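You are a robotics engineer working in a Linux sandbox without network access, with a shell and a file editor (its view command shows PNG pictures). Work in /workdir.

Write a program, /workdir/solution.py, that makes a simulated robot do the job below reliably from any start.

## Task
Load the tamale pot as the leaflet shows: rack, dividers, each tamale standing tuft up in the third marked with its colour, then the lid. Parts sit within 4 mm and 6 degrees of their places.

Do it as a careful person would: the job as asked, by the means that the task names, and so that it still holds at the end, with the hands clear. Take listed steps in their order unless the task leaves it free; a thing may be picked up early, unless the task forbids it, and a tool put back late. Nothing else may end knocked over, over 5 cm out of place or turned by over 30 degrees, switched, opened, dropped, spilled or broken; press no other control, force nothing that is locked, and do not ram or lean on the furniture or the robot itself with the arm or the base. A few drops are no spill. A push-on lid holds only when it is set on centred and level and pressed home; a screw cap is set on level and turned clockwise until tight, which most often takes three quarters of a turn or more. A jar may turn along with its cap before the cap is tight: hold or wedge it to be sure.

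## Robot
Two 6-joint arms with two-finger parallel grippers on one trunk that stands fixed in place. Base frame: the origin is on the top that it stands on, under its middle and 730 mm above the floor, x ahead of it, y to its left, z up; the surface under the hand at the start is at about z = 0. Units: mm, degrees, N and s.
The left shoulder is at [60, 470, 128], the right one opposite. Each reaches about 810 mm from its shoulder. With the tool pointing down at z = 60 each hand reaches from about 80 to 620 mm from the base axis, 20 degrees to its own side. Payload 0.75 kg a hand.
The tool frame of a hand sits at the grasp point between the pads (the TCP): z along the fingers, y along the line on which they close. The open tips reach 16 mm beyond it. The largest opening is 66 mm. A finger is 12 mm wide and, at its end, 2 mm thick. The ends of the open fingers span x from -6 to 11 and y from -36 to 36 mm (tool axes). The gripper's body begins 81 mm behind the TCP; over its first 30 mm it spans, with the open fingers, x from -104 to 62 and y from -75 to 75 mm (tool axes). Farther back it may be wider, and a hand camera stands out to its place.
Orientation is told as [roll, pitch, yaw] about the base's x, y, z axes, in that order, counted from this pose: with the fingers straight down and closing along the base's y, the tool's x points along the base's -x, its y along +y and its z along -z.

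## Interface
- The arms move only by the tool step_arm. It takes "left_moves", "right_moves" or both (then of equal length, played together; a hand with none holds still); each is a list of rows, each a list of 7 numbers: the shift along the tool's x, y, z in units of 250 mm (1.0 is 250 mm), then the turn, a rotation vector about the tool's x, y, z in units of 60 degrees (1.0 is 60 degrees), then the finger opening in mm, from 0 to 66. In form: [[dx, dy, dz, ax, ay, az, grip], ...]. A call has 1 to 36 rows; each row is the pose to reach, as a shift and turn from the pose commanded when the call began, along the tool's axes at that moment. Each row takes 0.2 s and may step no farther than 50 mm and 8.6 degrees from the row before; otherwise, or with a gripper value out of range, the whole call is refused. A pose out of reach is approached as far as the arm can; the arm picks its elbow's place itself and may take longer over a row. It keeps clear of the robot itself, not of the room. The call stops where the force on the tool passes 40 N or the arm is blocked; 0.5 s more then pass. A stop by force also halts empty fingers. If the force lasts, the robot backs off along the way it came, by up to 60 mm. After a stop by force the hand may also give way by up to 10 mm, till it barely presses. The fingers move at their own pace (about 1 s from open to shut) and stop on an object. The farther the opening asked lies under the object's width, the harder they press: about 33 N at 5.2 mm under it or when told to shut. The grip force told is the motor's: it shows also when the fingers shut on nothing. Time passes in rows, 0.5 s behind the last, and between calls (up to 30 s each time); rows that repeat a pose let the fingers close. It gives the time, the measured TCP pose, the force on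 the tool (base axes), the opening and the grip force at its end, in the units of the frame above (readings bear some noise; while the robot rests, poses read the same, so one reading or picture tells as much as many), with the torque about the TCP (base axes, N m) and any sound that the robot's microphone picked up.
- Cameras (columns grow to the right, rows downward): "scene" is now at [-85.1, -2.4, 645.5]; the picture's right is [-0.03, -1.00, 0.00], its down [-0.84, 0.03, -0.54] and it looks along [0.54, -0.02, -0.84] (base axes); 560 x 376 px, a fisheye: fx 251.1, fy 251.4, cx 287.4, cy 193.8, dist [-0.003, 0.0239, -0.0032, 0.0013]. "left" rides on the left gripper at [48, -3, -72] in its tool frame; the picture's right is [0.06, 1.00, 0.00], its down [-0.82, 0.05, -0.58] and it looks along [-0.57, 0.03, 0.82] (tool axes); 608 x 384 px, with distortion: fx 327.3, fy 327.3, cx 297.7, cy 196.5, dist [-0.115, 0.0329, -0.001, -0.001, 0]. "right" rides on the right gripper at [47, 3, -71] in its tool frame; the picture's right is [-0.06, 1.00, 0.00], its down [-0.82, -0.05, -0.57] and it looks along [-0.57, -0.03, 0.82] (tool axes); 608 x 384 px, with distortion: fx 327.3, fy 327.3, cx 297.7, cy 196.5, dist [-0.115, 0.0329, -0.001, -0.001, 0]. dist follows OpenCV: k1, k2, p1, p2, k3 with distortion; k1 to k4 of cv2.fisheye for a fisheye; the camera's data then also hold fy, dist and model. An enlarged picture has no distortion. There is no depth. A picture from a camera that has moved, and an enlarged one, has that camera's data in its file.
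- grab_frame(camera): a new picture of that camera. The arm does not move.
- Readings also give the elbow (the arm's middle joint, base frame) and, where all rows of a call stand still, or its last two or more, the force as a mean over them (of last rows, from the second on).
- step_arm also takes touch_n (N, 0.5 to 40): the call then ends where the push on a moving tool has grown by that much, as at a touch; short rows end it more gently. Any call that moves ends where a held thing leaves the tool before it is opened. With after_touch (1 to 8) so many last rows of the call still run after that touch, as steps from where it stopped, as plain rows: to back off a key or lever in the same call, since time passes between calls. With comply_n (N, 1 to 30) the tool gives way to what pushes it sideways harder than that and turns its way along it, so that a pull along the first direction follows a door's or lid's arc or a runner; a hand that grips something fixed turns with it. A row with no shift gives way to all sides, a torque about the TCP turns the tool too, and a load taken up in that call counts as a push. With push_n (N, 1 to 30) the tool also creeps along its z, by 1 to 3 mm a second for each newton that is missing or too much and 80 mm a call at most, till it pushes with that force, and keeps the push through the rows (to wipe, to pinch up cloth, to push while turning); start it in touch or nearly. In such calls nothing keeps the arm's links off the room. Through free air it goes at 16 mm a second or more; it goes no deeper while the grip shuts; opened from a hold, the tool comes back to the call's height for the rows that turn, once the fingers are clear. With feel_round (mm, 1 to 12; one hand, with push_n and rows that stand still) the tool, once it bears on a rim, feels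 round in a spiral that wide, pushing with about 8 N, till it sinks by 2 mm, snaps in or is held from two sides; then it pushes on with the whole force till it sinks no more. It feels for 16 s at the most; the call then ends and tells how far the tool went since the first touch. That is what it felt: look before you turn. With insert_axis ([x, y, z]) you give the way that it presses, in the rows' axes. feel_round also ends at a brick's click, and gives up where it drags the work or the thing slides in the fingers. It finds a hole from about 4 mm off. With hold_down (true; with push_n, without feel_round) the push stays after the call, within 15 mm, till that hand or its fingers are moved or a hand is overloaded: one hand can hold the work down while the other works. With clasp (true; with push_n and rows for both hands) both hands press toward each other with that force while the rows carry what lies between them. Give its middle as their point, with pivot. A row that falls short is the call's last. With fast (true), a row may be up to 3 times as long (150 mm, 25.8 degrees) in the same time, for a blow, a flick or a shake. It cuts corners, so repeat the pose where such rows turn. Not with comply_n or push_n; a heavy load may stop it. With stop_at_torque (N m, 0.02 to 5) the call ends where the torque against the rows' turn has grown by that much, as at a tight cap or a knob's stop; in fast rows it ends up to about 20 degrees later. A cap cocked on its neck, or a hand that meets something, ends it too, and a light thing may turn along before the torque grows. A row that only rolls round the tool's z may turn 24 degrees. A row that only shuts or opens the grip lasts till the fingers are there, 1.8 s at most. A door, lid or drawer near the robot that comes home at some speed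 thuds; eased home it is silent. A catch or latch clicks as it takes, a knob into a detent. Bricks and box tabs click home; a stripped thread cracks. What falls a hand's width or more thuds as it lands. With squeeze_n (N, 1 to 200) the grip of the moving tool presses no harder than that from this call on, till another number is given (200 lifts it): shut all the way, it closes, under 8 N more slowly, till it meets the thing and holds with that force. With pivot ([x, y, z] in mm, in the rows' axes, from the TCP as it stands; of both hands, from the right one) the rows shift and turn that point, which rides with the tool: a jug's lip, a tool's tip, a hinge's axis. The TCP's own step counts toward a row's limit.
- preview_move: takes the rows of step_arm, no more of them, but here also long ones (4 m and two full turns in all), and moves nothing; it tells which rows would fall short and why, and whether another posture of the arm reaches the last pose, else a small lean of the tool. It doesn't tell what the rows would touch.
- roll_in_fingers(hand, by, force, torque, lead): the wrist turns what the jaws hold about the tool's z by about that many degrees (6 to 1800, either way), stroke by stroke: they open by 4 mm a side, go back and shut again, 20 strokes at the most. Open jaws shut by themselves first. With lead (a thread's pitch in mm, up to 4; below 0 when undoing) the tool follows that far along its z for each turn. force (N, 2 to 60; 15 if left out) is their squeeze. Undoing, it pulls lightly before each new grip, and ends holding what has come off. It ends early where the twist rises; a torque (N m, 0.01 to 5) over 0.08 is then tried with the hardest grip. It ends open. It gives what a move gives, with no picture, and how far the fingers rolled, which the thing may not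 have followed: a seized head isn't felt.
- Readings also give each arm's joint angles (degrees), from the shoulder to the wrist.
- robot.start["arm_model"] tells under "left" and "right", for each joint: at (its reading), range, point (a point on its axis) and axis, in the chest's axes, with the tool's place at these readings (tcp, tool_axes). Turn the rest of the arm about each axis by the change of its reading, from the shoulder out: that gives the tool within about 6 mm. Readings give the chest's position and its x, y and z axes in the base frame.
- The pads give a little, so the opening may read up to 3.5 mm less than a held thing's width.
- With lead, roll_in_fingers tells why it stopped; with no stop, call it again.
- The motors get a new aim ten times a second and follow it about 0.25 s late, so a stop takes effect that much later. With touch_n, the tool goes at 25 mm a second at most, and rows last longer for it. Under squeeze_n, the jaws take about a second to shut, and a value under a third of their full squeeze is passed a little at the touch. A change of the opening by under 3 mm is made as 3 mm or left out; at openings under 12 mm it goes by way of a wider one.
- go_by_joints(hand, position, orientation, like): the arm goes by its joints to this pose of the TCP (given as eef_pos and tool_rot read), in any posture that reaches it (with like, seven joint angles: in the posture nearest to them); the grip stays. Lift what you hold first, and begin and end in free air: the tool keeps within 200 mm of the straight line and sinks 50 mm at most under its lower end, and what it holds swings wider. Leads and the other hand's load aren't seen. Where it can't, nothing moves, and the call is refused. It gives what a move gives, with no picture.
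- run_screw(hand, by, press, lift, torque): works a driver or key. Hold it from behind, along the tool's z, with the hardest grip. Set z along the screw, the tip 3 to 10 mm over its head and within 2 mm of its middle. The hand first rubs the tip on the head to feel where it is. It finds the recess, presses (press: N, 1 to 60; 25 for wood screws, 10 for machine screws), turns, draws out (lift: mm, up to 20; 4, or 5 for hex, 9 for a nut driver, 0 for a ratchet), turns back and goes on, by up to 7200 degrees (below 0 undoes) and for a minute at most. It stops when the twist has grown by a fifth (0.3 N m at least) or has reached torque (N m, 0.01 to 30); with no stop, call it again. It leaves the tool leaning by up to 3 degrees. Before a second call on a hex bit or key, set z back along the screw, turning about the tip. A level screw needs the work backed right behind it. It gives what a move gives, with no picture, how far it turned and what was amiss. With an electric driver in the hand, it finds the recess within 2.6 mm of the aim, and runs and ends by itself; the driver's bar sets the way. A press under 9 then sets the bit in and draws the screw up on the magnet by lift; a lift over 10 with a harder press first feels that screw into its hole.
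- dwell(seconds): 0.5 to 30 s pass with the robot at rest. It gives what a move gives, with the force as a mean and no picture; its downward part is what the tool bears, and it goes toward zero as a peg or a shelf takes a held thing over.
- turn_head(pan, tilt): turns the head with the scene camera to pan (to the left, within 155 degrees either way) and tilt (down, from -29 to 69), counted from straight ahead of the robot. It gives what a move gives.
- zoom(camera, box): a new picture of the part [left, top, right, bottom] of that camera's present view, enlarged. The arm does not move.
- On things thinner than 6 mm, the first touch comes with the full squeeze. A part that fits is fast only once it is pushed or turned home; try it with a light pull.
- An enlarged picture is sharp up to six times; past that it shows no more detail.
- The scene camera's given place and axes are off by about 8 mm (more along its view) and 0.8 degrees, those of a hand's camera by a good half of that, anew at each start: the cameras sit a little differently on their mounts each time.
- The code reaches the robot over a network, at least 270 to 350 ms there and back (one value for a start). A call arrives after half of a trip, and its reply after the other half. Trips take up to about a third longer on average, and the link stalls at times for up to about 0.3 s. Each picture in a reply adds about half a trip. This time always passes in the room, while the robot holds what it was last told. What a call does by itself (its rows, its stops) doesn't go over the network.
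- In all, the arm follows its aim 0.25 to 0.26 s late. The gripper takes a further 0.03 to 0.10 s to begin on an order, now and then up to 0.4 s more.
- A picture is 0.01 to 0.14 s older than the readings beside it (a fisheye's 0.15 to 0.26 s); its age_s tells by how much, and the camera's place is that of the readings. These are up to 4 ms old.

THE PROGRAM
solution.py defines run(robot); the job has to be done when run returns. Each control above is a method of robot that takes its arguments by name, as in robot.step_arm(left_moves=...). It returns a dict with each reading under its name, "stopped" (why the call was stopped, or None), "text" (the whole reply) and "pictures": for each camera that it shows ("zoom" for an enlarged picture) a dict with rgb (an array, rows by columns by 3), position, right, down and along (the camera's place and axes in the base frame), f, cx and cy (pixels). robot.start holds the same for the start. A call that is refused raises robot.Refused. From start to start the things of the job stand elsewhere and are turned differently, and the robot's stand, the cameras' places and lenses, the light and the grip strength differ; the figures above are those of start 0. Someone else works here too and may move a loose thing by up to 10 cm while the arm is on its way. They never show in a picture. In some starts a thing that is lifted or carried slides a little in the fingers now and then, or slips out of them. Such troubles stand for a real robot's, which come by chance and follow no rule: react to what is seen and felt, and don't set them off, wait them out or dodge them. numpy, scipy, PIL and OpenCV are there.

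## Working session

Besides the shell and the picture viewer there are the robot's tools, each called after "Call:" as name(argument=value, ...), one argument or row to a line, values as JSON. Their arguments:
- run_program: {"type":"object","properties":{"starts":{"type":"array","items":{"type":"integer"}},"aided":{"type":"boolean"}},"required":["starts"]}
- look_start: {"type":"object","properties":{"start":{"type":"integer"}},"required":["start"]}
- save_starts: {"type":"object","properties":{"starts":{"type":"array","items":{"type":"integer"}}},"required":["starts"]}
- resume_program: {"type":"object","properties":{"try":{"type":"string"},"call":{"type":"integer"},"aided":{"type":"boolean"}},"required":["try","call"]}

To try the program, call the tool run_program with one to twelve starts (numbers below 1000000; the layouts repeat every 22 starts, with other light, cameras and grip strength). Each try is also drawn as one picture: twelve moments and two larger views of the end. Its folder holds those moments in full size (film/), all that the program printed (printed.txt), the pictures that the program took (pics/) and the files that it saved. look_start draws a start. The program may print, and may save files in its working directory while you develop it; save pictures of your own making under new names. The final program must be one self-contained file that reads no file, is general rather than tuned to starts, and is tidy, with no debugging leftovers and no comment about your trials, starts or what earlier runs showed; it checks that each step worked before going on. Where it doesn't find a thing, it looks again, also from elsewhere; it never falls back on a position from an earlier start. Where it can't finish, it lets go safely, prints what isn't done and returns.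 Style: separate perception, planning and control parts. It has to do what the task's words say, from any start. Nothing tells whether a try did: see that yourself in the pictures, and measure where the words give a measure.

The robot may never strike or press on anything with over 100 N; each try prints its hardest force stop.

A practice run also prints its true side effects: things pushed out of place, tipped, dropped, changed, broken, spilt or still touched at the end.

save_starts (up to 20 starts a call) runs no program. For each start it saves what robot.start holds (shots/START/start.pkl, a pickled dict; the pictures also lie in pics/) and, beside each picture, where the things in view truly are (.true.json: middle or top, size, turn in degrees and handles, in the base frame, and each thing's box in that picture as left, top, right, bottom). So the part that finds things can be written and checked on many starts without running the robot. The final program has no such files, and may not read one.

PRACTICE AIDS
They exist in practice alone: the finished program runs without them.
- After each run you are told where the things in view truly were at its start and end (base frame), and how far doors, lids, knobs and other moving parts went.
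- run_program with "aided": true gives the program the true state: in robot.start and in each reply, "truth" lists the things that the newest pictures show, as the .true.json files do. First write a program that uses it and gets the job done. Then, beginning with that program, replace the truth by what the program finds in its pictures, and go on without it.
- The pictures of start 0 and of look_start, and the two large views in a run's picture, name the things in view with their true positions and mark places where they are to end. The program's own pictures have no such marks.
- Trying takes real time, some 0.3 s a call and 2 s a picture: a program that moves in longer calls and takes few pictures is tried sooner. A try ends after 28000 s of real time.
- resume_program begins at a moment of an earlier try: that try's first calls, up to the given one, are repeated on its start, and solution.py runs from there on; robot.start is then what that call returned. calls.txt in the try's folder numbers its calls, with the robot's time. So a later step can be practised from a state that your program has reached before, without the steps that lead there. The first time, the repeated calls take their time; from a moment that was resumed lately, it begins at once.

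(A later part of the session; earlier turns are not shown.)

Call:
run_program(
  starts=[88,89,91,95,96,79,81,83],
  aided=true,
)

```text
start 88: the program ran to its end; ended at 909 s after 564 calls; force stops 0; side effects: none; picture: runs/025_start88/film.png
truly, at the start (base frame, mm): steaming rack middle [200.0, 234.0, 61.0], turned -173.0 degrees; divider middle [447.0, -170.0, 58.0], turned 0.0 degrees; divider middle [447.0, -240.0, 58.0], turned 0.0 degrees; divider middle [447.0, -310.0, 58.0], turned 0.0 degrees; green tamale middle [313.0, -466.0, 19.0], turned -179.0 degrees; green tamale middle [76.0, -336.0, 20.0], turned 90.0 degrees; green tamale middle [309.0, -312.0, 59.0], turned -20.0 degrees; red tamale middle [122.0, -119.0, 50.0], turned -177.0 degrees; red tamale middle [477.0, -85.0, 59.0], turned 92.0 degrees; red tamale middle [474.0, -378.0, 59.0], turned 99.0 degrees; pink tamale middle [61.0, -251.0, 50.0], turned 36.0 degrees; pink tamale middle [263.0, -248.0, 59.0], turned -169.0 degrees; pink tamale middle [342.0, -242.0, 59.0], turned -74.0 degrees; tamale pot lid middle [485.0, 336.0, 31.0], turned 13.0 degrees; milk fudge middle [230.0, 701.0, 9.0], turned 176.0 degrees; coconut bar middle [90.0, 691.0, 9.0], turned -175.0 degrees
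truly, at the end (base frame, mm): tamale pot lid middle [329.0, 0.0, 166.0], turned -29.0 degrees; milk fudge middle [230.0, 701.0, 9.0], turned 176.0 degrees; coconut bar middle [90.0, 691.0, 9.0], turned -175.0 degrees; pink gift box right inner wall middle [120.0, 768.0, 1.0], turned to 0.0 degrees (shut 90.0, open 0.0); pink gift box right lid wing middle [280.0, 839.0, 1.0], turned to 0.0 degrees (shut 90.0, open 0.0); pink gift box right back ear middle [198.0, 829.0, 1.0], turned to 0.0 degrees (shut 90.0, open 0.0)
truly, parts that move: pink gift box right inner wall turns from 90 (shut) to 0 (open) degrees: 0 at the start, 0 to 0 on the way, 0 at the end; pink gift box right lid wing turns from 90 (shut) to 0 (open) degrees: 0 at the start, 0 to 0 on the way, 0 at the end; pink gift box right back ear turns from 90 (shut) to 0 (open) degrees: 0 at the start, 0 to 0 on the way, 0 at the end
Setback: the right arm did not get through: stopped in row 9 (right hand): the held thing left the tool; the commanded pose is now the measured one
Done: the pot is loaded and the lid is on.

start 89: the program ran to its end; ended at 958 s after 617 calls; force stops 0; side effects: none; picture: runs/025_start89/film.png
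truly, at the start (base frame, mm): steaming rack middle [249.0, 213.0, 63.0], turned -90.0 degrees; divider middle [447.0, -170.0, 58.0], turned 0.0 degrees; divider middle [447.0, -240.0, 58.0], turned 0.0 degrees; divider middle [447.0, -310.0, 58.0], turned 0.0 degrees; green tamale middle [193.0, 55.0, 59.0], turned 25.0 degrees; green tamale middle [85.0, -97.0, 20.0], turned -89.0 degrees; green tamale middle [202.0, -473.0, 19.0], turned 0.0 degrees; red tamale middle [271.0, -179.0, 59.0], turned -20.0 degrees; red tamale middle [484.0, 81.0, 59.0], turned -4.0 degrees; red tamale middle [440.0, -376.0, 59.0], turned -53.0 degrees; pink tamale middle [64.0, -185.0, 50.0], turned -97.0 degrees; pink tamale middle [257.0, -335.0, 59.0], turned 145.0 degrees; pink tamale middle [599.0, -337.0, 19.0], turned 94.0 degrees; tamale pot lid middle [420.0, 290.0, 31.0], turned -90.0 degrees; milk fudge middle [230.0, 701.0, 9.0], turned 176.0 degrees; coconut bar middle [90.0, 691.0, 9.0], turned -175.0 degrees
truly, at the end (base frame, mm): tamale pot lid middle [333.0, -1.0, 166.0], turned -121.0 degrees; milk fudge middle [230.0, 701.0, 9.0], turned 176.0 degrees; coconut bar middle [90.0, 691.0, 9.0], turned -175.0 degrees; pink gift box right inner wall middle [120.0, 768.0, 1.0], turned to 0.0 degrees (shut 90.0, open 0.0); pink gift box right lid wing middle [280.0, 839.0, 1.0], turned to 0.0 degrees (shut 90.0, open 0.0); pink gift box right back ear middle [198.0, 829.0, 1.0], turned to 0.0 degrees (shut 90.0, open 0.0)
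truly, parts that move: pink gift box right inner wall turns from 90 (shut) to 0 (open) degrees: 0 at the start, 0 to 0 on the way, 0 at the end; pink gift box right lid wing turns from 90 (shut) to 0 (open) degrees: 0 at the start, 0 to 0 on the way, 0 at the end; pink gift box right back ear turns from 90 (shut) to 0 (open) degrees: 0 at the start, 0 to 0 on the way, 0 at the end
Setback: the left arm did not get through: stopped in row 5 (left hand): the held thing left the tool; the commanded pose is now the measured one
Done: the pot is loaded and the lid is on.

start 91: the program ran to its end; ended at 873 s after 561 calls; force stops 0; side effects: none; picture: runs/025_start91/film.png
truly, at the start (base frame, mm): steaming rack middle [198.0, 280.0, 61.0], turned 177.0 degrees; divider middle [447.0, -170.0, 58.0], turned 0.0 degrees; divider middle [447.0, -240.0, 58.0], turned 0.0 degrees; divider middle [447.0, -310.0, 58.0], turned 0.0 degrees; green tamale middle [79.0, -55.0, 19.0], turned 89.0 degrees; green tamale middle [160.0, 45.0, 59.0], turned -142.0 degrees; green tamale middle [81.0, -162.0, 50.0], turned -66.0 degrees; red tamale middle [249.0, -376.0, 59.0], turned 91.0 degrees; red tamale middle [478.0, -118.0, 59.0], turned -14.0 degrees; red tamale middle [359.0, -252.0, 59.0], turned -100.0 degrees; pink tamale middle [176.0, -256.0, 59.0], turned 154.0 degrees; pink tamale middle [260.0, -263.0, 59.0], turned -62.0 degrees; pink tamale middle [458.0, -372.0, 59.0], turned -180.0 degrees; tamale pot lid middle [498.0, 351.0, 31.0], turned 0.0 degrees; milk fudge middle [230.0, 701.0, 9.0], turned 176.0 degrees; coconut bar middle [90.0, 691.0, 9.0], turned -175.0 degrees
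truly, at the end (base frame, mm): tamale pot lid middle [334.0, -3.0, 166.0], turned -50.0 degrees; milk fudge middle [230.0, 701.0, 9.0], turned 176.0 degrees; coconut bar middle [90.0, 691.0, 9.0], turned -175.0 degrees; pink gift box right inner wall middle [120.0, 768.0, 1.0], turned to 0.0 degrees (shut 90.0, open 0.0); pink gift box right lid wing middle [280.0, 839.0, 1.0], turned to 0.0 degrees (shut 90.0, open 0.0); pink gift box right back ear middle [198.0, 829.0, 1.0], turned to 0.0 degrees (shut 90.0, open 0.0)
truly, parts that move: pink gift box right inner wall turns from 90 (shut) to 0 (open) degrees: 0 at the start, 0 to 0 on the way, 0 at the end; pink gift box right lid wing turns from 90 (shut) to 0 (open) degrees: 0 at the start, 0 to 0 on the way, 0 at the end; pink gift box right back ear turns from 90 (shut) to 0 (open) degrees: 0 at the start, 0 to 0 on the way, 0 at the end
Setback: the pink tamale is not where it was
Done: the pot is loaded and the lid is on.

start 95: the program ran to its end; ended at 1071 s after 725 calls; force stops 0; side effects: none; picture: runs/025_start95/film.png
truly, at the start (base frame, mm): steaming rack middle [249.0, 213.0, 63.0], turned -90.0 degrees; divider middle [447.0, -170.0, 58.0], turned 0.0 degrees; divider middle [447.0, -240.0, 58.0], turned 0.0 degrees; divider middle [447.0, -310.0, 58.0], turned 0.0 degrees; green tamale middle [118.0, -203.0, 50.0], turned 110.0 degrees; green tamale middle [189.0, -120.0, 59.0], turned 58.0 degrees; green tamale middle [118.0, -307.0, 50.0], turned -89.0 degrees; red tamale middle [265.0, -468.0, 20.0], turned -180.0 degrees; red tamale middle [350.0, -196.0, 59.0], turned -160.0 degrees; red tamale middle [443.0, -375.0, 59.0], turned -148.0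 degrees; pink tamale middle [66.0, -77.0, 50.0], turned 46.0 degrees; pink tamale middle [82.0, 70.0, 19.0], turned -88.0 degrees; pink tamale middle [318.0, -292.0, 59.0], turned -10.0 degrees; tamale pot lid middle [492.0, 359.0, 31.0], turned 71.0 degrees; milk fudge middle [230.0, 701.0, 9.0], turned 176.0 degrees; tamale pot middle [332.0, -2.0, 80.0], turned -90.0 degrees
truly, at the end (base frame, mm): tamale pot lid middle [334.0, -2.0, 166.0], turned 22.0 degrees; milk fudge middle [230.0, 701.0, 9.0], turned 176.0 degrees; coconut bar middle [90.0, 691.0, 9.0], turned -175.0 degrees; pink gift box right inner wall middle [120.0, 768.0, 1.0], turned to 0.0 degrees (shut 90.0, open 0.0); pink gift box right lid wing middle [280.0, 839.0, 1.0], turned to 0.0 degrees (shut 90.0, open 0.0); pink gift box right back ear middle [198.0, 829.0, 1.0], turned to 0.0 degrees (shut 90.0, open 0.0)
truly, parts that move: pink gift box right inner wall turns from 90 (shut) to 0 (open) degrees: 0 at the start, 0 to 0 on the way, 0 at the end; pink gift box right lid wing turns from 90 (shut) to 0 (open) degrees: 0 at the start, 0 to 0 on the way, 0 at the end; pink gift box right back ear turns from 90 (shut) to 0 (open) degrees: 0 at the start, 0 to 0 on the way, 0 at the end
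Setback: the red tamale does not go into its place
Setback: the left arm did not get through: stopped in row 5 (left hand): the held thing left the tool; the commanded pose is now the measured one
Done: the pot is loaded and the lid is on.

start 96: the program ran to its end; ended at 818 s after 536 calls; force stops 0; side effects: none; picture: runs/025_start96/film.png
truly, at the start (base frame, mm): steaming rack middle [165.0, 263.0, 61.0], turned 162.0 degrees; divider middle [447.0, -170.0, 58.0], turned 0.0 degrees; divider middle [447.0, -240.0, 58.0], turned 0.0 degrees; divider middle [447.0, -310.0, 58.0], turned 0.0 degrees; green tamale middle [190.0, -122.0, 59.0], turned 119.0 degrees; green tamale middle [33.0, -204.0, 50.0], turned 174.0 degrees; green tamale middle [262.0, -473.0, 19.0], turned 5.0 degrees; red tamale middle [273.0, -242.0, 59.0], turned -52.0 degrees; red tamale middle [342.0, -172.0, 59.0], turned 98.0 degrees; red tamale middle [528.0, -470.0, 20.0], turned 179.0 degrees; pink tamale middle [172.0, -319.0, 59.0], turned -103.0 degrees; pink tamale middle [193.0, -252.0, 59.0], turned -55.0 degrees; pink tamale middle [342.0, -242.0, 59.0], turned -74.0 degrees; tamale pot lid middle [420.0, 290.0, 31.0], turned -90.0 degrees; milk fudge middle [230.0, 701.0, 9.0], turned 176.0 degrees
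truly, at the end (base frame, mm): tamale pot lid middle [332.0, -3.0, 166.0], turned -120.0 degrees; milk fudge middle [230.0, 701.0, 9.0], turned 176.0 degrees; coconut bar middle [90.0, 691.0, 9.0], turned -175.0 degrees; pink gift box right inner wall middle [120.0, 768.0, 1.0], turned to 0.0 degrees (shut 90.0, open 0.0); pink gift box right lid wing middle [280.0, 839.0, 1.0], turned to 0.0 degrees (shut 90.0, open 0.0); pink gift box right back ear middle [198.0, 829.0, 1.0], turned to 0.0 degrees (shut 90.0, open 0.0)
truly, parts that move: pink gift box right inner wall turns from 90 (shut) to 0 (open) degrees: 0 at the start, 0 to 0 on the way, 0 at the end; pink gift box right lid wing turns from 90 (shut) to 0 (open) degrees: 0 at the start, 0 to 0 on the way, 0 at the end; pink gift box right back ear turns from 90 (shut) to 0 (open) degrees: 0 at the start, 0 to 0 on the way, 0 at the end
Done: the pot is loaded and the lid is on.

start 79: the program ran to its end; ended at 924 s after 597 calls; force stops 0; side effects: none; picture: runs/025_start79/film.png
truly, at the start (base frame, mm): steaming rack middle [249.0, 213.0, 63.0], turned -90.0 degrees; divider middle [447.0, -170.0, 58.0], turned 0.0 degrees; divider middle [447.0, -240.0, 58.0], turned 0.0 degrees; divider middle [447.0, -310.0, 58.0], turned 0.0 degrees; green tamale middle [229.0, -466.0, 19.0], turned 179.0 degrees; green tamale middle [297.0, -235.0, 59.0], turned 140.0 degrees; green tamale middle [79.0, -161.0, 50.0], turned -41.0 degrees; red tamale middle [178.0, -98.0, 59.0], turned 101.0 degrees; red tamale middle [476.0, -114.0, 59.0], turned 60.0 degrees; red tamale middle [593.0, -350.0, 19.0], turned 92.0 degrees; pink tamale middle [87.0, 49.0, 50.0], turned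 -63.0 degrees; pink tamale middle [293.0, -319.0, 59.0], turned 144.0 degrees; pink tamale middle [432.0, -366.0, 59.0], turned -59.0 degrees; tamale pot lid middle [420.0, 290.0, 31.0], turned -90.0 degrees; milk fudge middle [230.0, 701.0, 9.0], turned 176.0 degrees; tamale pot middle [332.0, -2.0, 80.0], turned -90.0 degrees
truly, at the end (base frame, mm): tamale pot lid middle [333.0, -1.0, 166.0], turned -120.0 degrees; milk fudge middle [230.0, 701.0, 9.0], turned 176.0 degrees; coconut bar middle [90.0, 691.0, 9.0], turned -175.0 degrees; pink gift box right inner wall middle [120.0, 768.0, 1.0], turned to 0.0 degrees (shut 90.0, open 0.0); pink gift box right lid wing middle [280.0, 839.0, 1.0], turned to 0.0 degrees (shut 90.0, open 0.0); pink gift box right back ear middle [198.0, 829.0, 1.0], turned to 0.0 degrees (shut 90.0, open 0.0)
truly, parts that move: pink gift box right inner wall turns from 90 (shut) to 0 (open) degrees: 0 at the start, 0 to 0 on the way, 0 at the end; pink gift box right lid wing turns from 90 (shut) to 0 (open) degrees: 0 at the start, 0 to 0 on the way, 0 at the end; pink gift box right back ear turns from 90 (shut) to 0 (open) degrees: 0 at the start, 0 to 0 on the way, 0 at the end
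Done: the pot is loaded and the lid is on.

start 81: the program ran to its end; ended at 1046 s after 654 calls; force stops 0; side effects: none; picture: runs/025_start81/film.png
truly, at the start (base frame, mm): steaming rack middle [249.0, 213.0, 63.0], turned -90.0 degrees; divider middle [447.0, -170.0, 58.0], turned 0.0 degrees; divider middle [447.0, -240.0, 58.0], turned 0.0 degrees; divider middle [447.0, -310.0, 58.0], turned 0.0 degrees; green tamale middle [262.0, -268.0, 59.0], turned 159.0 degrees; green tamale middle [197.0, -77.0, 59.0], turned 136.0 degrees; green tamale middle [71.0, -136.0, 20.0], turned 90.0 degrees; red tamale middle [174.0, -240.0, 59.0], turned 13.0 degrees; red tamale middle [466.0, 90.0, 59.0], turned -77.0 degrees; red tamale middle [274.0, -476.0, 20.0], turned 0.0 degrees; pink tamale middle [174.0, -324.0, 59.0], turned 164.0 degrees; pink tamale middle [203.0, -478.0, 19.0], turned -5.0 degrees; pink tamale middle [376.0, -476.0, 19.0], turned -176.0 degrees; tamale pot lid middle [420.0, 290.0, 31.0], turned -90.0 degrees; milk fudge middle [230.0, 701.0, 9.0], turned 176.0 degrees; tamale pot middle [332.0, -2.0, 80.0], turned -90.0 degrees
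truly, at the end (base frame, mm): tamale pot lid middle [332.0, -1.0, 166.0], turned -120.0 degrees; milk fudge middle [230.0, 701.0, 9.0], turned 176.0 degrees; coconut bar middle [90.0, 691.0, 9.0], turned -175.0 degrees; pink gift box right inner wall middle [120.0, 768.0, 1.0], turned to 0.0 degrees (shut 90.0, open 0.0); pink gift box right lid wing middle [280.0, 839.0, 1.0], turned to 0.0 degrees (shut 90.0, open 0.0); pink gift box right back ear middle [198.0, 829.0, 1.0], turned to 0.0 degrees (shut 90.0, open 0.0)
truly, parts that move: pink gift box right inner wall turns from 90 (shut) to 0 (open) degrees: 0 at the start, 0 to 0 on the way, 0 at the end; pink gift box right lid wing turns from 90 (shut) to 0 (open) degrees: 0 at the start, 0 to 0 on the way, 0 at the end; pink gift box right back ear turns from 90 (shut) to 0 (open) degrees: 0 at the start, 0 to 0 on the way, 0 at the end
Setback: the left arm did not get through: stopped in row 5 (left hand): the held thing left the tool; the commanded pose is now the measured one
Setback: the left arm did not get through: stopped in row 6 (left hand): the held thing left the tool; the commanded pose is now the measured one
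Done: the pot is loaded and the lid is on.

start 83: the program ran to its end; ended at 804 s after 531 calls; force stops 0; side effects: none; picture: runs/025_start83/film.png
truly, at the start (base frame, mm): steaming rack middle [162.0, 248.0, 58.0], turned 99.0 degrees; divider middle [447.0, -170.0, 58.0], turned 0.0 degrees; divider middle [447.0, -240.0, 58.0], turned 0.0 degrees; divider middle [447.0, -310.0, 58.0], turned 0.0 degrees; green tamale middle [218.0, -203.0, 59.0], turned 30.0 degrees; green tamale middle [167.0, -102.0, 59.0], turned 115.0 degrees; green tamale middle [60.0, -205.0, 50.0], turned 73.0 degrees; red tamale middle [215.0, -466.0, 19.0], turned 1.0 degrees; red tamale middle [332.0, -374.0, 59.0], turned -32.0 degrees; pink tamale middle [296.0, -167.0, 59.0], turned -179.0 degrees; pink tamale middle [178.0, 78.0, 59.0], turned 37.0 degrees; pink tamale middle [423.0, -477.0, 20.0], turned -179.0 degrees; tamale pot lid middle [410.0, 350.0, 31.0], turned -23.0 degrees; milk fudge middle [230.0, 701.0, 9.0], turned 176.0 degrees
truly, at the end (base frame, mm): tamale pot lid middle [333.0, -1.0, 166.0], turned -63.0 degrees; milk fudge middle [230.0, 701.0, 9.0], turned 176.0 degrees; coconut bar middle [90.0, 691.0, 9.0], turned -175.0 degrees; pink gift box right inner wall middle [120.0, 768.0, 1.0], turned to 0.0 degrees (shut 90.0, open 0.0); pink gift box right lid wing middle [280.0, 839.0, 1.0], turned to 0.0 degrees (shut 90.0, open 0.0); pink gift box right back ear middle [198.0, 829.0, 1.0], turned to 0.0 degrees (shut 90.0, open 0.0)
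truly, parts that move: pink gift box right inner wall turns from 90 (shut) to 0 (open) degrees: 0 at the start, 0 to 0 on the way, 0 at the end; pink gift box right lid wing turns from 90 (shut) to 0 (open) degrees: 0 at the start, 0 to 0 on the way, 0 at the end; pink gift box right back ear turns from 90 (shut) to 0 (open) degrees: 0 at the start, 0 to 0 on the way, 0 at the end
Done: the pot is loaded and the lid is on.
```

```bash
cd /workdir/dev && export OMP_NUM_THREADS=1 && python3 judge.py 025; grep -h -E "RETRY|!!" ../runs/025*/debug.txt | wc -l; for d in ../runs/025*; do echo $d $(grep -c RETRY $d/debug.txt) $(grep -c 'TAKE' $d/debug.txt); done; grep -v done /tmp/p2_a.txt | cut -c1-150; grep -c done /tmp/p2_a.txt
```

```text
025_start79 pot [332.0, -2.0] -90.0 [1.4 2.4 0.6 1.4 1.  1.1 1.5 2.3 1.3 1.4 2.7 1.3] lid [1. 1. 0.]
025_start81 pot [332.0, -2.0] -90.0 [1.  2.4 0.9 1.  1.  1.2 1.9 0.9 0.8 1.7 1.3 1. ] lid [0. 1. 0.]
025_start83 pot [333.0, -1.0] -90.0 [1.  2.4 0.6 2.2 1.  1.6 1.4 1.4 0.2 0.8 1.3 1.2] lid [0. 0. 0.]
025_start88 pot [331.0, -1.0] -90.0 [1.  1.4 0.9 3.1 1.  1.9 2.4 2.3 2.2 0.8 2.7 1. ] lid [-2.  1.  0.]
025_start89 pot [332.0, -1.0] -90.0 [0.  1.7 1.7 1.  0.1 2.4 0.5 0.5 1.6 2.8 1.5 1.6] lid [1. 0. 0.]
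025_start91 pot [332.0, -2.0] -90.0 [3.  0.9 0.6 0.1 1.4 2.1 0.7 2.1 1.2 0.7 1.5 1. ] lid [ 2. -1.  0.]
025_start95 pot [332.0, -2.0] -90.0 [1.  1.4 1.7 1.4 2.8 1.1 0.7 0.7 1.2 0.9 1.3 1.6] lid [2. 0. 0.]
025_start96 pot [332.0, -2.0] -90.0 [0.  1.7 0.9 2.2 1.4 1.7 2.4 1.4 1.6 0.9 2.8 1. ] lid [ 0. -1.  0.]
[1.3 2.4 2.8 3.1]
22
../runs/025_start79 0 18
../runs/025_start81 0 21
../runs/025_start83 0 17
../runs/025_start88 0 17
../runs/025_start89 0 20
../runs/025_start91 0 18
../runs/025_start95 6 20
../runs/025_start96 1 17
0 green tamale right lay cost 7.3 lean  90 roll 0 op 63 L [ 502. -478.   20.] 9.5 -> [ 290. -260.   29.] 
2 green tamale left  lay cost 9.8 lean 105 roll 10 op 63 L [78. 24. 20.] 3.0 -> [210. 280.  29.] 
3 red tamale   right lay cost 7.3 lean  95 roll 0 op 63 L [ 81. -71.  20.] 9.1 -> [ 270. -240.   29.] 
5 green tamale right PULL cost 10.6 lean  50 roll 20 op 35 L [  79. -337.   20.] 4.3 -> [   2. -273.   20.] 
9 pink tamale  left  lay cost 7.4 lean  95 roll 0 op 63 L [78. 69. 20.] 9.1 -> [270. 240.  29.] 
11 pink tamale  right lay cost 7.3 lean  95 roll 0 op 63 L [ 72. -97.  20.] 9.1 -> [ 250. -240.   29.] 
13 pink tamale  right lay cost 7.3 lean  90 roll 0 op 63 L [ 595. -397.   20.] 9.5 -> [ 290. -260.   29.] 
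14 green tamale right lay cost 7.3 lean  90 roll 0 op 63 L [ 494. -476.   20.] 9.5 -> [ 290. -280.   29.] 
15 pink tamale  right lay cost 7.3 lean  90 roll 0 op 63 L [ 491. -469.   20.] 9.5 -> [ 290. -280.   29.] 
15 red tamale   right lay cost 7.3 lean  90 roll 0 op 63 L [ 80. -57.  20.] 9.5 -> [ 290. -280.   29.] 
15 red tamale   right PULL cost 8.6 lean  90 roll 20 op 45 L [  78. -309.   20.] 4.7 -> [   2. -245.   20.] 
17 pink tamale  right lay cost 9.7 lean 105 roll 10 op 63 L [ 77. -26.  20.] 3.0 -> [ 270. -240.   29.] 
18 green tamale left  lay cost 7.4 lean 100 roll 0 op 63 L [80. 74. 20.] 8.8 -> [210. 280.  29.] 
18 pink tamale  right lay cost 7.3 lean  90 roll 0 op 63 L [ 493. -473.   20.] 9.5 -> [ 290. -280.   29.] 
20 red tamale   left  lay cost 7.4 lean  95 roll 0 op 63 L [80. 71. 20.] 9.1 -> [210. 280.  29.] 
21 pink tamale  right lay cost 9.8 lean 105 roll 10 op 63 L [ 71. -37.  20.] 3.0 -> [ 270. -240.   29.] 
23 red tamale   right lay cost 7.3 lean  90 roll 0 op 63 L [ 490. -467.   20.] 9.5 -> [ 290. -260.   29.] 
24 green tamale left  stand cost 4.1 lean  35 roll 0 op 45 S [470.  17.  59.] 10.8 -> [210. 280.  59.] 
24 green tamale left  lay cost 7.5 lean 105 roll 0 op 63 L [75. 53. 20.] 8.5 -> [210. 280.  29.] 
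25 green tamale left  lay cost 7.4 lean 100 roll 0 op 63 L [80. 58. 20.] 8.7 -> [210. 280.  29.] 
25 red tamale   right PULL cost 8.6 lean  90 roll 20 op 45 L [  83. -319.   20.] 4.7 -> [   7. -255.   20.] 
27 red tamale   right lay cost 7.3 lean  90 roll 0 op 63 L [ 504. -469.   20.] 9.5 -> [ 290. -260.   29.] 
29 red tamale   right PULL cost 7.2 lean  50 roll 10 op 45 L [ 210. -466.   20.] 6.9 -> [ 266. -446.   20.] 
29 green tamale right PULL cost 10.3 lean  70 roll 20 op 35 L [  79. -319.   20.] 5.2 -> [   2. -255.   20.] 
32 green tamale right PULL cost 9.2 lean  60 roll 20 op 45 L [  85. -327.   20.] 2.9 -> [  35. -240.   20.] 
36 red tamale   right PULL cost 14.2 lean 120 roll 40 op 30 L [  84. -340.   20.] 2.0 -> [ 102. -241.   20.] 
38 pink tamale  right lay cost 7.3 lean  90 roll 0 op 63 L [ 482. -471.   20.] 9.5 -> [ 290. -260.   29.] 
44 pink tamale  left  lay cost 7.8 lean 100 roll 0 op 63 L [82. 32. 20.] 6.6 -> [250. 260.  29.] 
45 green tamale left  lay cost 9.7 lean 105 roll 10 op 63 L [78. 23. 20.] 3.0 -> [270. 240.  29.] 
46 red tamale   right lay cost 9.5 lean  95 roll 10 op 63 L [ 83. -34.  20.] 3.5 -> [ 270. -240.   29.] 
47 pink tamale  right lay cost 8.2 lean 100 roll 0 op 63 L [ 82. -39.  20.] 5.1 -> [ 270. -240.   29.] 
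47 green tamale left  lay cost 7.4 lean 100 roll 0 op 63 L [78. 59. 20.] 8.8 -> [210. 280.  29.] 
48 green tamale right lay cost 9.0 lean 105 roll 0 op 63 L [ 77. -41.  20.] 8.4 -> [ 270. -240.   29.] 
50 pink tamale  right lay cost 7.5 lean  95 roll 0 op 63 L [79. 59. 20.] 8.8 -> [ 210. -200.   29.] 
50 pink tamale  right lay cost 7.3 lean  95 roll 0 op 63 L [ 79. -72.  20.] 9.1 -> [ 270. -240.   29.] 
51 green tamale left  lay cost 7.4 lean 100 roll 0 op 63 L [79. 59. 20.] 8.8 -> [210. 260.  29.] 
54 red tamale   right lay cost 9.7 lean 105 roll 10 op 63 L [ 71. -32.  20.] 3.0 -> [ 270. -240.   29.] 
54 red tamale   right PULL cost 10.4 lean  50 roll 20 op 35 L [  84. -326.   20.] 4.9 -> [   7. -262.   20.] 
55 red tamale   right PULL cost 7.2 lean  50 roll 10 op 45 L [  72. -317.   20.] 6.9 -> [  22. -231.   20.] 
61 pink tamale  right lay cost 10.0 lean 105 roll 10 op 63 L [72. 28. 20.] 3.0 -> [ 210. -200.   29.] 
62 red tamale   left  lay cost 7.3 lean  90 roll 0 op 63 L [80. 71. 20.] 9.5 -> [270. 240.  29.] 
63 red tamale   left  lay cost 7.4 lean  95 roll 0 op 63 L [79. 82. 20.] 9.1 -> [210. 280.  29.] 
64 red tamale   left  lay cost 7.4 lean 100 roll 0 op 63 L [78. 67. 20.] 8.8 -> [210. 280.  29.] 
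64 pink tamale  right PULL cost 12.6 lean 100 roll 30 op 35 L [  77. -333.   20.] 2.2 -> [  95. -234.   20.] 
65 green tamale right lay cost 7.4 lean  90 roll 0 op 63 L [ 468. -477.   20.] 9.5 -> [ 290. -260.   29.] 
65 NO PLAN [('pink tamale', np.True_, array([  85., -340.,   20.]))]
69 red tamale   right lay cost 9.1 lean 125 roll 0 op 63 L [79. 22. 20.] 7.6 -> [210. 200.  29.] 
70 pink tamale  right PULL cost 9.6 lean 110 roll 20 op 45 L [  83. -328.   20.] 2.4 -> [ 100. -229.   20.] 
75 pink tamale  left  lay cost 7.6 lean 105 roll 0 op 63 L [73. 44. 20.] 7.7 -> [250. 260.  29.] 
77 red tamale   left  lay cost 7.5 lean 105 roll 0 op 63 L [76. 52. 20.] 8.2 -> [210. 280.  29.] 
77 pink tamale  left  lay cost 9.8 lean 100 roll 10 op 63 L [ 85. -17.  20.] 3.2 -> [210. 200.  29.] 
78 green tamale right PULL cost 7.1 lean  70 roll 10 op 45 L [  85. -313.   20.] 7.2 -> [   8. -249.   20.] 
78 pink tamale  left  lay cost 7.5 lean 105 roll 0 op 63 L [78. 55. 20.] 8.5 -> [270. 240.  29.] 
79 green tamale right lay cost 7.1 lean  90 roll 0 op 63 L [ 600. -387.   20.] 9.5 -> [ 230. -220.   29.] 
80
```

```bash
cd /workdir && n=$(grep -n 'does not go into its place' runs/025_start95/debug.txt | head -1 | cut -d: -f1); s=$(head -$n runs/025_start95/debug.txt | grep -n TAKE | tail -1 | cut -d: -f1); sed -n "${s},$((n+12))p" runs/025_start95/debug.txt | cut -c1-190 | head -90
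```

```text
#322 473s TAKE red tamale right  cost 8.4 lean 30 [ 351. -196.    9.] -> [395.  24.  38.]
#324 477s     travel right [ 320. -221.  169.] miss [-1.5  0.4 -0.5] w 45.3
#325 477s   pot v120 159 0.99 [-0.1 -0.2 -0. ]
#326 477s   fit41 take red tamale 55 0.71 x1 d [-0.7 -0.7 -0.9  0.4  0.1  0. ] true [ 350. -196.   59.] err [-0.9 -0.8 -1. ] tilt 0.2/0
#327 480s     straight z 132 miss [0.6 0.2 0.8] [0.1 0.  0.1] w 45.3 F [ 0.1 -0.7  3.4]
#328 480s   fit42 take red tamale 55 0.68 x1 d [-0.1 -0.2  0.1  0.1 -0.2 -0. ] true [ 350. -196.   59.] err [-0.9 -1.1 -0.8] tilt 0.3/0
#329 482s     straight z 107 miss [-0.1 -0.8 -0.3] [ 0.   0.2 -0. ] w 45.3 F [-0.3  0.4  3. ]
#330 485s   grip 0 {'squeeze_n': 6} width 18.9 force 4.6
#331 487s     straight z 141 miss [ 0.5 -0.1 -1.4] [-0.3  0.  -0. ] w 18.9 F [-0.2  0.4 -5.6]
#333 492s     travel right [394.  19. 264.] miss [-0.3  0.9 -2.5] w 18.0
#335 492s   fit43 measure_load2 red tamale 107 0.75 x1 d [ 3.  -0.6 -0.8  1.8  2.6  0. ] true [393.  27. 214.] err [ 0.8  0.3 -1.1] tilt 3.2/2
#336 494s     straight z 258 miss [ 0.3  0.8 -3.3] [-0.2  0.3 -0.1] w 18.0 F [ 6.8 10.   2.6]
#337 494s   slid? False v125 50 0.65 true [391.  24. 207.] err [ 1.2  0.7 -0.8] tilt 0.4/1
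#338 497s     straight z 202 miss [-0.1  0.5 -1.1] [-0.3  0.2  0.3] w 18.0 F [6.3 9.  1.2]
#339 497s   slid? False v126 46 0.58 true [391.  24. 153.] err [ 0.9  0.4 -0.6] tilt 0.3/1
#340 500s     straight z 150 miss [ 0.1  0.1 -0.2] [-0.1  0.2 -0.1] w 18.0 F [0.1 0.8 2.6]
#341 500s   slid? False v127 21 0.78 true [391.  24. 102.] err [ 1.1  0.2 -0.7] tilt 0.2/1
#342 502s     straight z 134 miss [1.5 2.8 8.1] [ 0.9 -0.8  0.4] w 18.0 F [2.2 3.9 9.7]
#342 502s RETRY
#343 505s     straight z 264 miss [ 0.4 -0.5 -0.7] [-0.1  0.  -0.4] w 18.0 F [-5.5 -8.6 -4.9]
#344 505s   pot v128 160 1.00 [-0.1 -0.2 -0. ]
#347 509s     travel right [390.  15. 264.] miss [-0.2  0.6 -4.3] w 18.0
#349 509s   fit44 measure_load2 red tamale 101 0.71 x1 d [-0.4 -0.2 -0.3 -0.1  0.1 -0. ] true [391.  24. 213.] err [ 0.6  0.1 -1.5] tilt 0.5/1
#350 512s     straight z 258 miss [-0.2  0.3 -3.5] [-0.4  0.3  0. ] w 18.0 F [8.2 9.7 3.4]
#351 513s     straight z 258 miss [-0.2  0.7 -2.1] [-0.2  0.2  0. ] w 18.0 F [ 1.6  2.3 -3.3]
#352 513s   slid? False v131 45 0.60 true [391.  25. 210.] err [ 0.9 -0.4 -2.5] tilt 0.3/2
#353 515s     straight z 202 miss [-0.7  0.4  0.2] [-0.  -0.1  0.4] w 18.0 F [5.6 9.  1.4]
#354 515s   slid? False v132 47 0.60 true [391.  24. 155.] err [ 0.5  0.6 -1.2] tilt 0.1/2
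#355 518s     straight z 150 miss [-0.3  0.7  0.9] [-0.   0.   0.2] w 18.0 F [-0.3  1.2  1.3]
#356 518s   slid? False v133 21 0.72 true [391.  25. 104.] err [ 0.8 -0.1 -1.5] tilt 0.0/2
#357 520s     straight z 134 miss [0.2 2.1 8.7] [ 0.7 -0.7  0.2] w 18.0 F [1.6 2.  8.8]
#357 520s RETRY
#358 523s     straight z 264 miss [ 0.6 -0.5 -0.2] [-0.1 -0.1 -0.4] w 18.0 F [-5.2 -8.2 -4.3]
#359 523s   pot v134 160 1.00 [-0.1 -0.1 -0. ]
#362 528s     travel right [390.  15. 264.] miss [-0.5  1.1 -2.1] w 18.0
#364 528s   fit45 measure_load2 red tamale 98 0.69 x1 d [-0.7  0.3  0.3  0.   0.   0. ] true [390.  24. 215.] err [ 0.8  0.6 -0.7] tilt 0.3/1
#365 530s     straight z 258 miss [ 0.2 -0.1  1.8] [-0.1  0.1  0. ] w 18.0 F [7.  8.1 2.9]
#366 530s   slid? False v137 52 0.68 true [392.  24. 212.] err [ 0.3 -0.  -0.6] tilt 0.1/2
#367 533s     straight z 202 miss [ 0.4  0.1 -2.2] [-0.   0.   0.3] w 18.0 F [5.9 9.4 0.2]
#368 533s   slid? False v138 49 0.64 true [392.  25. 152.] err [ 0.6 -0.7 -0.6] tilt 0.0/2
#369 535s     straight z 150 miss [ 0.8 -0.3  0.3] [-0.1  0.  -0. ] w 18.0 F [ 0.8 -0.1  1.1]
#370 535s   slid? False v139 18 0.64 true [393.  24. 103.] err [-0.  -0.3 -1.1] tilt 0.1/2
#371 537s     straight z 134 miss [0.9 1.9 8.6] [ 0.7 -0.8  0.4] w 18.0 F [1.6 1.4 7.8]
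#371 537s RETRY
#372 541s     straight z 264 miss [ 0.3 -1.1  0.1] [ 0.1 -0.1 -0.4] w 17.7 F [-5.4 -8.7 -4.5]
#373 541s   pot v140 160 1.00 [-0.1 -0.1 -0. ]
#376 545s     travel right [390.  16. 264.] miss [ 0.7 -0.1 -1.8] w 17.7
#378 545s   fit46 measure_load2 red tamale 100 0.70 x1 d [ 0.5  0.  -0.2 -0.3  0.4 -0. ] true [392.  24. 215.] err [ 0.8  0.3 -0.9] tilt 0.9/1
#379 547s     straight z 258 miss [-0.7  1.  -2.2] [-0.1  0.2  0.3] w 17.7 F [6.3 9.9 3.3]
#380 548s     straight z 258 miss [-0.3  0.2  0.2] [0.1 0.  0.1] w 17.7 F [ 4.4  7.  -0.4]
#381 548s   slid? False v143 51 0.66 true [392.  25. 211.] err [-0.1 -0.5 -1.1] tilt 0.1/2
#382 551s     straight z 202 miss [-0.5 -1.   0.6] [-0.1 -0.1  0.1] w 17.7 F [6.6 8.4 0.5]
#383 551s   slid? False v144 46 0.58 true [392.  23. 155.] err [-0.2  0.1 -0.8] tilt 0.1/2
#384 554s     straight z 150 miss [-0.1 -0.3  0.5] [ 0.1 -0.2  0. ] w 17.7 F [0.2 1.3 1.5]
#385 554s   slid? False v145 18 0.69 true [392.  24. 103.] err [ 0.2 -0.  -0.9] tilt 0.2/2
#386 556s     straight z 134 miss [0.5 2.2 9.2] [ 1.  -1.   0.4] w 17.7 F [-0.2 -1.   9. ]
#386 556s RETRY
#387 559s     straight z 264 miss [ 0.7 -0.5 -0.7] [-0.2 -0.2 -0.3] w 17.7 F [-6.1 -8.4 -4.8]
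#388 559s   pot v146 160 1.00 [-0.1 -0.1 -0. ]
#391 563s     travel right [390.  15. 264.] miss [-0.4  0.2 -3.1] w 17.7
#393 563s   fit47 measure_load2 red tamale 104 0.73 x1 d [ 0.5 -0.3  0.1 -0.1  0.2 -0. ] true [392.  24. 214.] err [ 0.2  0.4 -0.8] tilt 0.5/1
#394 565s     straight z 257 miss [ 0.1  0.2 -1.4] [-0.1  0.1 -0.1] w 17.7 F [ 6.6 10.3  2.1]
#395 565s   slid? False v149 50 0.64 true [392.  24. 209.] err [ 0.3  0.2 -0.8] tilt 0.1/2
#396 568s     straight z 201 miss [-0.5  0.8 -0.5] [-0.1 -0.   0.4] w 17.7 F [6.2 9.3 0.3]
#397 568s   slid? False v150 49 0.62 true [391.  25. 154.] err [ 0.6 -0.  -0.9] tilt 0.1/2
#398 570s     straight z 149 miss [-0.4  0.4  0.6] [-0.   0.   0.1] w 17.7 F [0.  0.  1.6]
#399 570s   slid? False v151 18 0.64 true [391.  24. 103.] err [ 0.7  0.6 -0.8] tilt 0.0/2
#400 572s     straight z 133 miss [0.4 3.  8.7] [ 0.9 -0.9  0.5] w 17.7 F [-0.3  1.4  8.6]
#400 572s RETRY
#401 576s     straight z 264 miss [ 0.3 -0.7 -0.6] [-0.1  0.  -0.2] w 17.7 F [-4.6 -8.5 -5.3]
#402 576s   pot v152 160 1.00 [-0.1 -0.1 -0. ]
#405 580s     travel right [390.  15. 264.] miss [ 0.2  0.6 -2.3] w 17.7
#407 580s   fit48 measure_load2 red tamale 106 0.74 x1 d [-0.6 -0.1 -0.1  0.1 -0.  -0. ] true [391.  24. 215.] err [ 0.9 -0.  -1.3] tilt 0.5/1
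#408 582s     straight z 258 miss [ 0.9  0.3 -0.5] [-0.2 -0.1  0.3] w 17.7 F [6.7 8.4 2.9]
#409 582s   slid? False v155 52 0.67 true [393.  24. 209.] err [0.1 0.3 0.1] tilt 0.2/2
#410 584s     straight z 202 miss [-0.  -0.2 -1.2] [-0.1  0.2  0.1] w 17.7 F [6.2 8.3 0.6]
#411 584s   slid? False v156 48 0.60 true [392.  24. 153.] err [-0.  -0.1 -0.6] tilt 0.2/1
#412 587s     straight z 150 miss [ 0.5 -0.1 -0.3] [-0.1 -0.1  0.1] w 17.7 F [1.5 0.2 1.8]
#413 587s   slid? False v157 18 0.72 true [392.  24. 101.] err [ 0.8 -0.   0.4] tilt 0.2/2
#414 589s     straight z 134 miss [0.8 1.8 9.5] [ 0.8 -1.   0.5] w 17.7 F [0.5 1.  7.4]
#414 589s RETRY
#415 593s     straight z 264 miss [ 0.3 -1.9 -0.3] [-0.  -0.3 -0.2] w 17.7 F [-5.6 -7.6 -4.3]
#416 593s   pot v158 160 1.00 [-0.1 -0.1 -0. ]
#416 593s !! Setback: the red tamale does not go into its place
#420 602s     travel right [ 343. -204.  141.] miss [-1.   0.5  1.4] w 17.4
#421 602s   fit49 measure_load1 red tamale 51 0.65 x1 d [ 1.  -0.8  0.1 -1.1 -0.5  0. ] true [ 349. -196.   96.] err [ 0.4 -0.6 -1.3] tilt 1.2/2
#422 604s     straight z 128 miss [-0.7  0.7  1. ] [-0.1 -0.2 -0.1] w 17.4 F [0.  0.7 2.1]
#423 605s     straight z 120 miss [0.  0.2 0.5] [ 0.  -0.1 -0.1] w 17.4 F [-0.9  0.4  2. ]
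#424 606s     straight z 113 miss [-0.3  0.5 -0.3] [ 0.  -0.   0.1] w 17.4 F [0.5 1.2 1.1]
#425 607s     straight z 108 miss [ 0.5  0.4 -0.3] [ 0.1 -0.   0.1] w 17.4 F [-0.2  0.   2.6]
```

```bash
cd /workdir/dev && export OMP_NUM_THREADS=1 && cat l2.py; grep -n -E "TAKE|!!|check" ../runs/025_start95/debug.txt | cut -c1-170 | sed -n 8,34p
```

```text
from lg import *
def load2(d):
    L=pickle.load(open(d+'/log.pkl','rb'))
    for k in ('cal','worlds') if isinstance(L.get('cal'),bytes) else ():
        if k in L: L[k]=pickle.loads(L[k])
    return L
def view(L,i):
    v=L['views'][i]; p=dict(v['pic']); p['rgb']=cv2.imdecode(p['rgb'],1)[...,::-1]
    w=View(v['camera'],p); w.pose=v.get('pose',w.told)
    if 'hidden' in v: w.hidden=cv2.imdecode(v['hidden'],0)
    w.truth=v['truth']; w.n=v['n']; return w
MID=dict(rack=54,divider=49,tamale=50,lid=21.5)
def centre_true(f,pose): return apply(POT_TRUE@inv(f['pot'])@pose,[0,0,MID[f['kind']]])
def nearest(truth,kind,colour,c):
    T=[t for t in truth or [] if t['name'].endswith(kind) and (colour or '') in t['name']]
    return min(T,key=lambda t:norm(c-t['centre'])) if T else None
def unplain(W,L):
    P=lambda d: d and Part(d['kind'],d['pose'],d['colour'])
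    cal=calib(L)
    w=World(fixed_solids([c.shoulder for c in cal.chains.values()]),W['pot'],W['thirds'],W['board'],list(W['stands']),[P(d) for d in W['loose']])
    w.seats=leaflet_seats(w.thirds)
    for s,d in zip(w.seats,W['seats']): s.part=P(d['part'])
    return w,{h:cal.true_chain(h) for h in HANDS}
def calib(L):
    s=L['start']; cal=Calibration({h:Chain(s['arm_model'][h],np.array(s['chest position'])) for h in HANDS},L['cal']['mounts'])
    cal.errors=L['cal']['errors']; cal.first_pot=L['cal']['first_pot']; return cal
129:#198 288s   fit20 check divider 18 1.00 x1 d [ 0.  -0.7  0.   0.2 -0.  -0.2] true [310. -42.  88.] err [-1.1 -1.1 -1.4] tilt 0.2/0 dyaw -0.2
130:#198 288s TAKE pink tamale right  cost 5.8 lean 30 [ 318. -292.    9.] -> [282.  37.  38.]
151:#222 322s   fit24 check pink tamale 56 0.70 x1 d [-1.3 -0.9  1.6  0.  -0.4 -0. ] true [280.  37.  89.] err [ 0.2 -0.9  0.1] tilt 0.4/0
152:#222 322s TAKE green tamale right  cost 6.0 lean 25 [ 118. -306.    0.] -> [395. -29.  38.]
173:#246 356s   fit28 check green tamale 77 0.78 x1 d [-1.9  0.   1.5 -0.1  0.2  0. ] true [391. -28.  89.] err [-0.7 -0.8  0. ] tilt 0.2/0
174:#246 356s TAKE pink tamale left  cost 6.8 lean 35 [ 68. -76.  -0.] -> [282. -41.  38.]
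196:#272 398s   fit32 check pink tamale 48 0.65 x1 d [-1.9  1.7  2.3 -0.1  0.  -0. ] true [281. -39.  89.] err [-0.2 -0.6  0.8] tilt 0.1/0
197:#272 398s TAKE green tamale right  cost 7.5 lean 5 [ 191. -119.    9.] -> [327. -68.  38.]
219:#298 439s   fit36 check green tamale 36 0.64 x1 d [-1.8  1.   2.1  0.1 -0.1 -0. ] true [324. -68.  89.] err [-0.9 -1.1  0.6] tilt 0.1/0
220:#298 439s TAKE green tamale right  cost 4.2 lean 15 [ 119. -201.    0.] -> [355. -37.  38.]
241:#322 473s   fit40 check green tamale 57 0.73 x1 d [-1.4  0.2  0.5 -0.6 -0.3  0. ] true [351. -38.  89.] err [ 0.2 -0.3 -0.9] tilt 0.7/0
242:#322 473s TAKE red tamale right  cost 8.4 lean 30 [ 351. -196.    9.] -> [395.  24.  38.]
325:#416 593s !! Setback: the red tamale does not go into its place
353:#457 641s TAKE red tamale right  cost 8.6 lean 30 [ 443. -375.    9.] -> [395.  24.  38.]
375:#482 685s   fit62 check red tamale 44 0.80 x1 d [-1.1  0.4  1.9 -0.3  0.3  0. ] true [392.  25.  89.] err [-0.7 -1.4  0.4] tilt 0.4/0
376:#482 685s TAKE red tamale right  cost 4.5 lean 5 [ 350. -196.    9.] -> [ 290. -260.    9.]
395:#503 713s   fit66 check red tamale 61 0.59 x1 d [ 0.3 -0.1 -0.6 -0.2  0.3 -0. ] true [ 290. -260.   59.] err [-0.8 -0.2 -0.6] tilt 0.4/0
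396:#503 713s TAKE red tamale right  cost 8.6 lean 30 [ 290. -260.    8.] -> [328.  63.  38.]
420:#530 749s   fit70 check red tamale 35 0.83 x1 d [ 1.1  0.5  0.3  0.3  1.1 -0. ] true [325.  64.  89.] err [ 0.3  0.4 -1.2] tilt 1.1/0
421:#530 749s TAKE red tamale right  cost 4.2 lean 45 [ 264. -416.   20.] -> [ 290. -260.    9.]
439:#550 785s   fit73 check red tamale 76 0.83 x1 d [-2.1  1.5 -0.8  0.2 -0.4 -0. ] true [ 290. -263.   59.] err [-1.2  0.1 -0.8] tilt 0.4/0
440:#550 785s TAKE red tamale right  cost 5.5 lean 25 [ 289. -262.    8.] -> [355.  33.  38.]
463:#576 822s   fit77 check red tamale 39 0.71 x1 d [-0.6  0.6  0.6 -0.2 -0.1  0. ] true [351.  33.  89.] err [ 0.4 -0.4 -0.9] tilt 0.2/0
464:#576 822s TAKE pink tamale left  cost 7.4 lean 95 [135.  74.  20.] -> [313. 195.  28.]
483:#598 867s   fit80 check pink tamale 66 0.87 x1 d [-1.3  1.8  0.9  0.  -1.8  0. ] true [270. 222.  28.] err [-4.4 -0.5 -0.9] tilt 91.8/90
484:#598 867s TAKE pink tamale left  cost 5.8 lean 50 [313. 197.  29.] -> [230. 280.   9.]
494:#608 885s !! Setback: the left arm did not get through: stopped in row 5 (left hand): the held thing left the tool; the commanded pose is now the measured one
```

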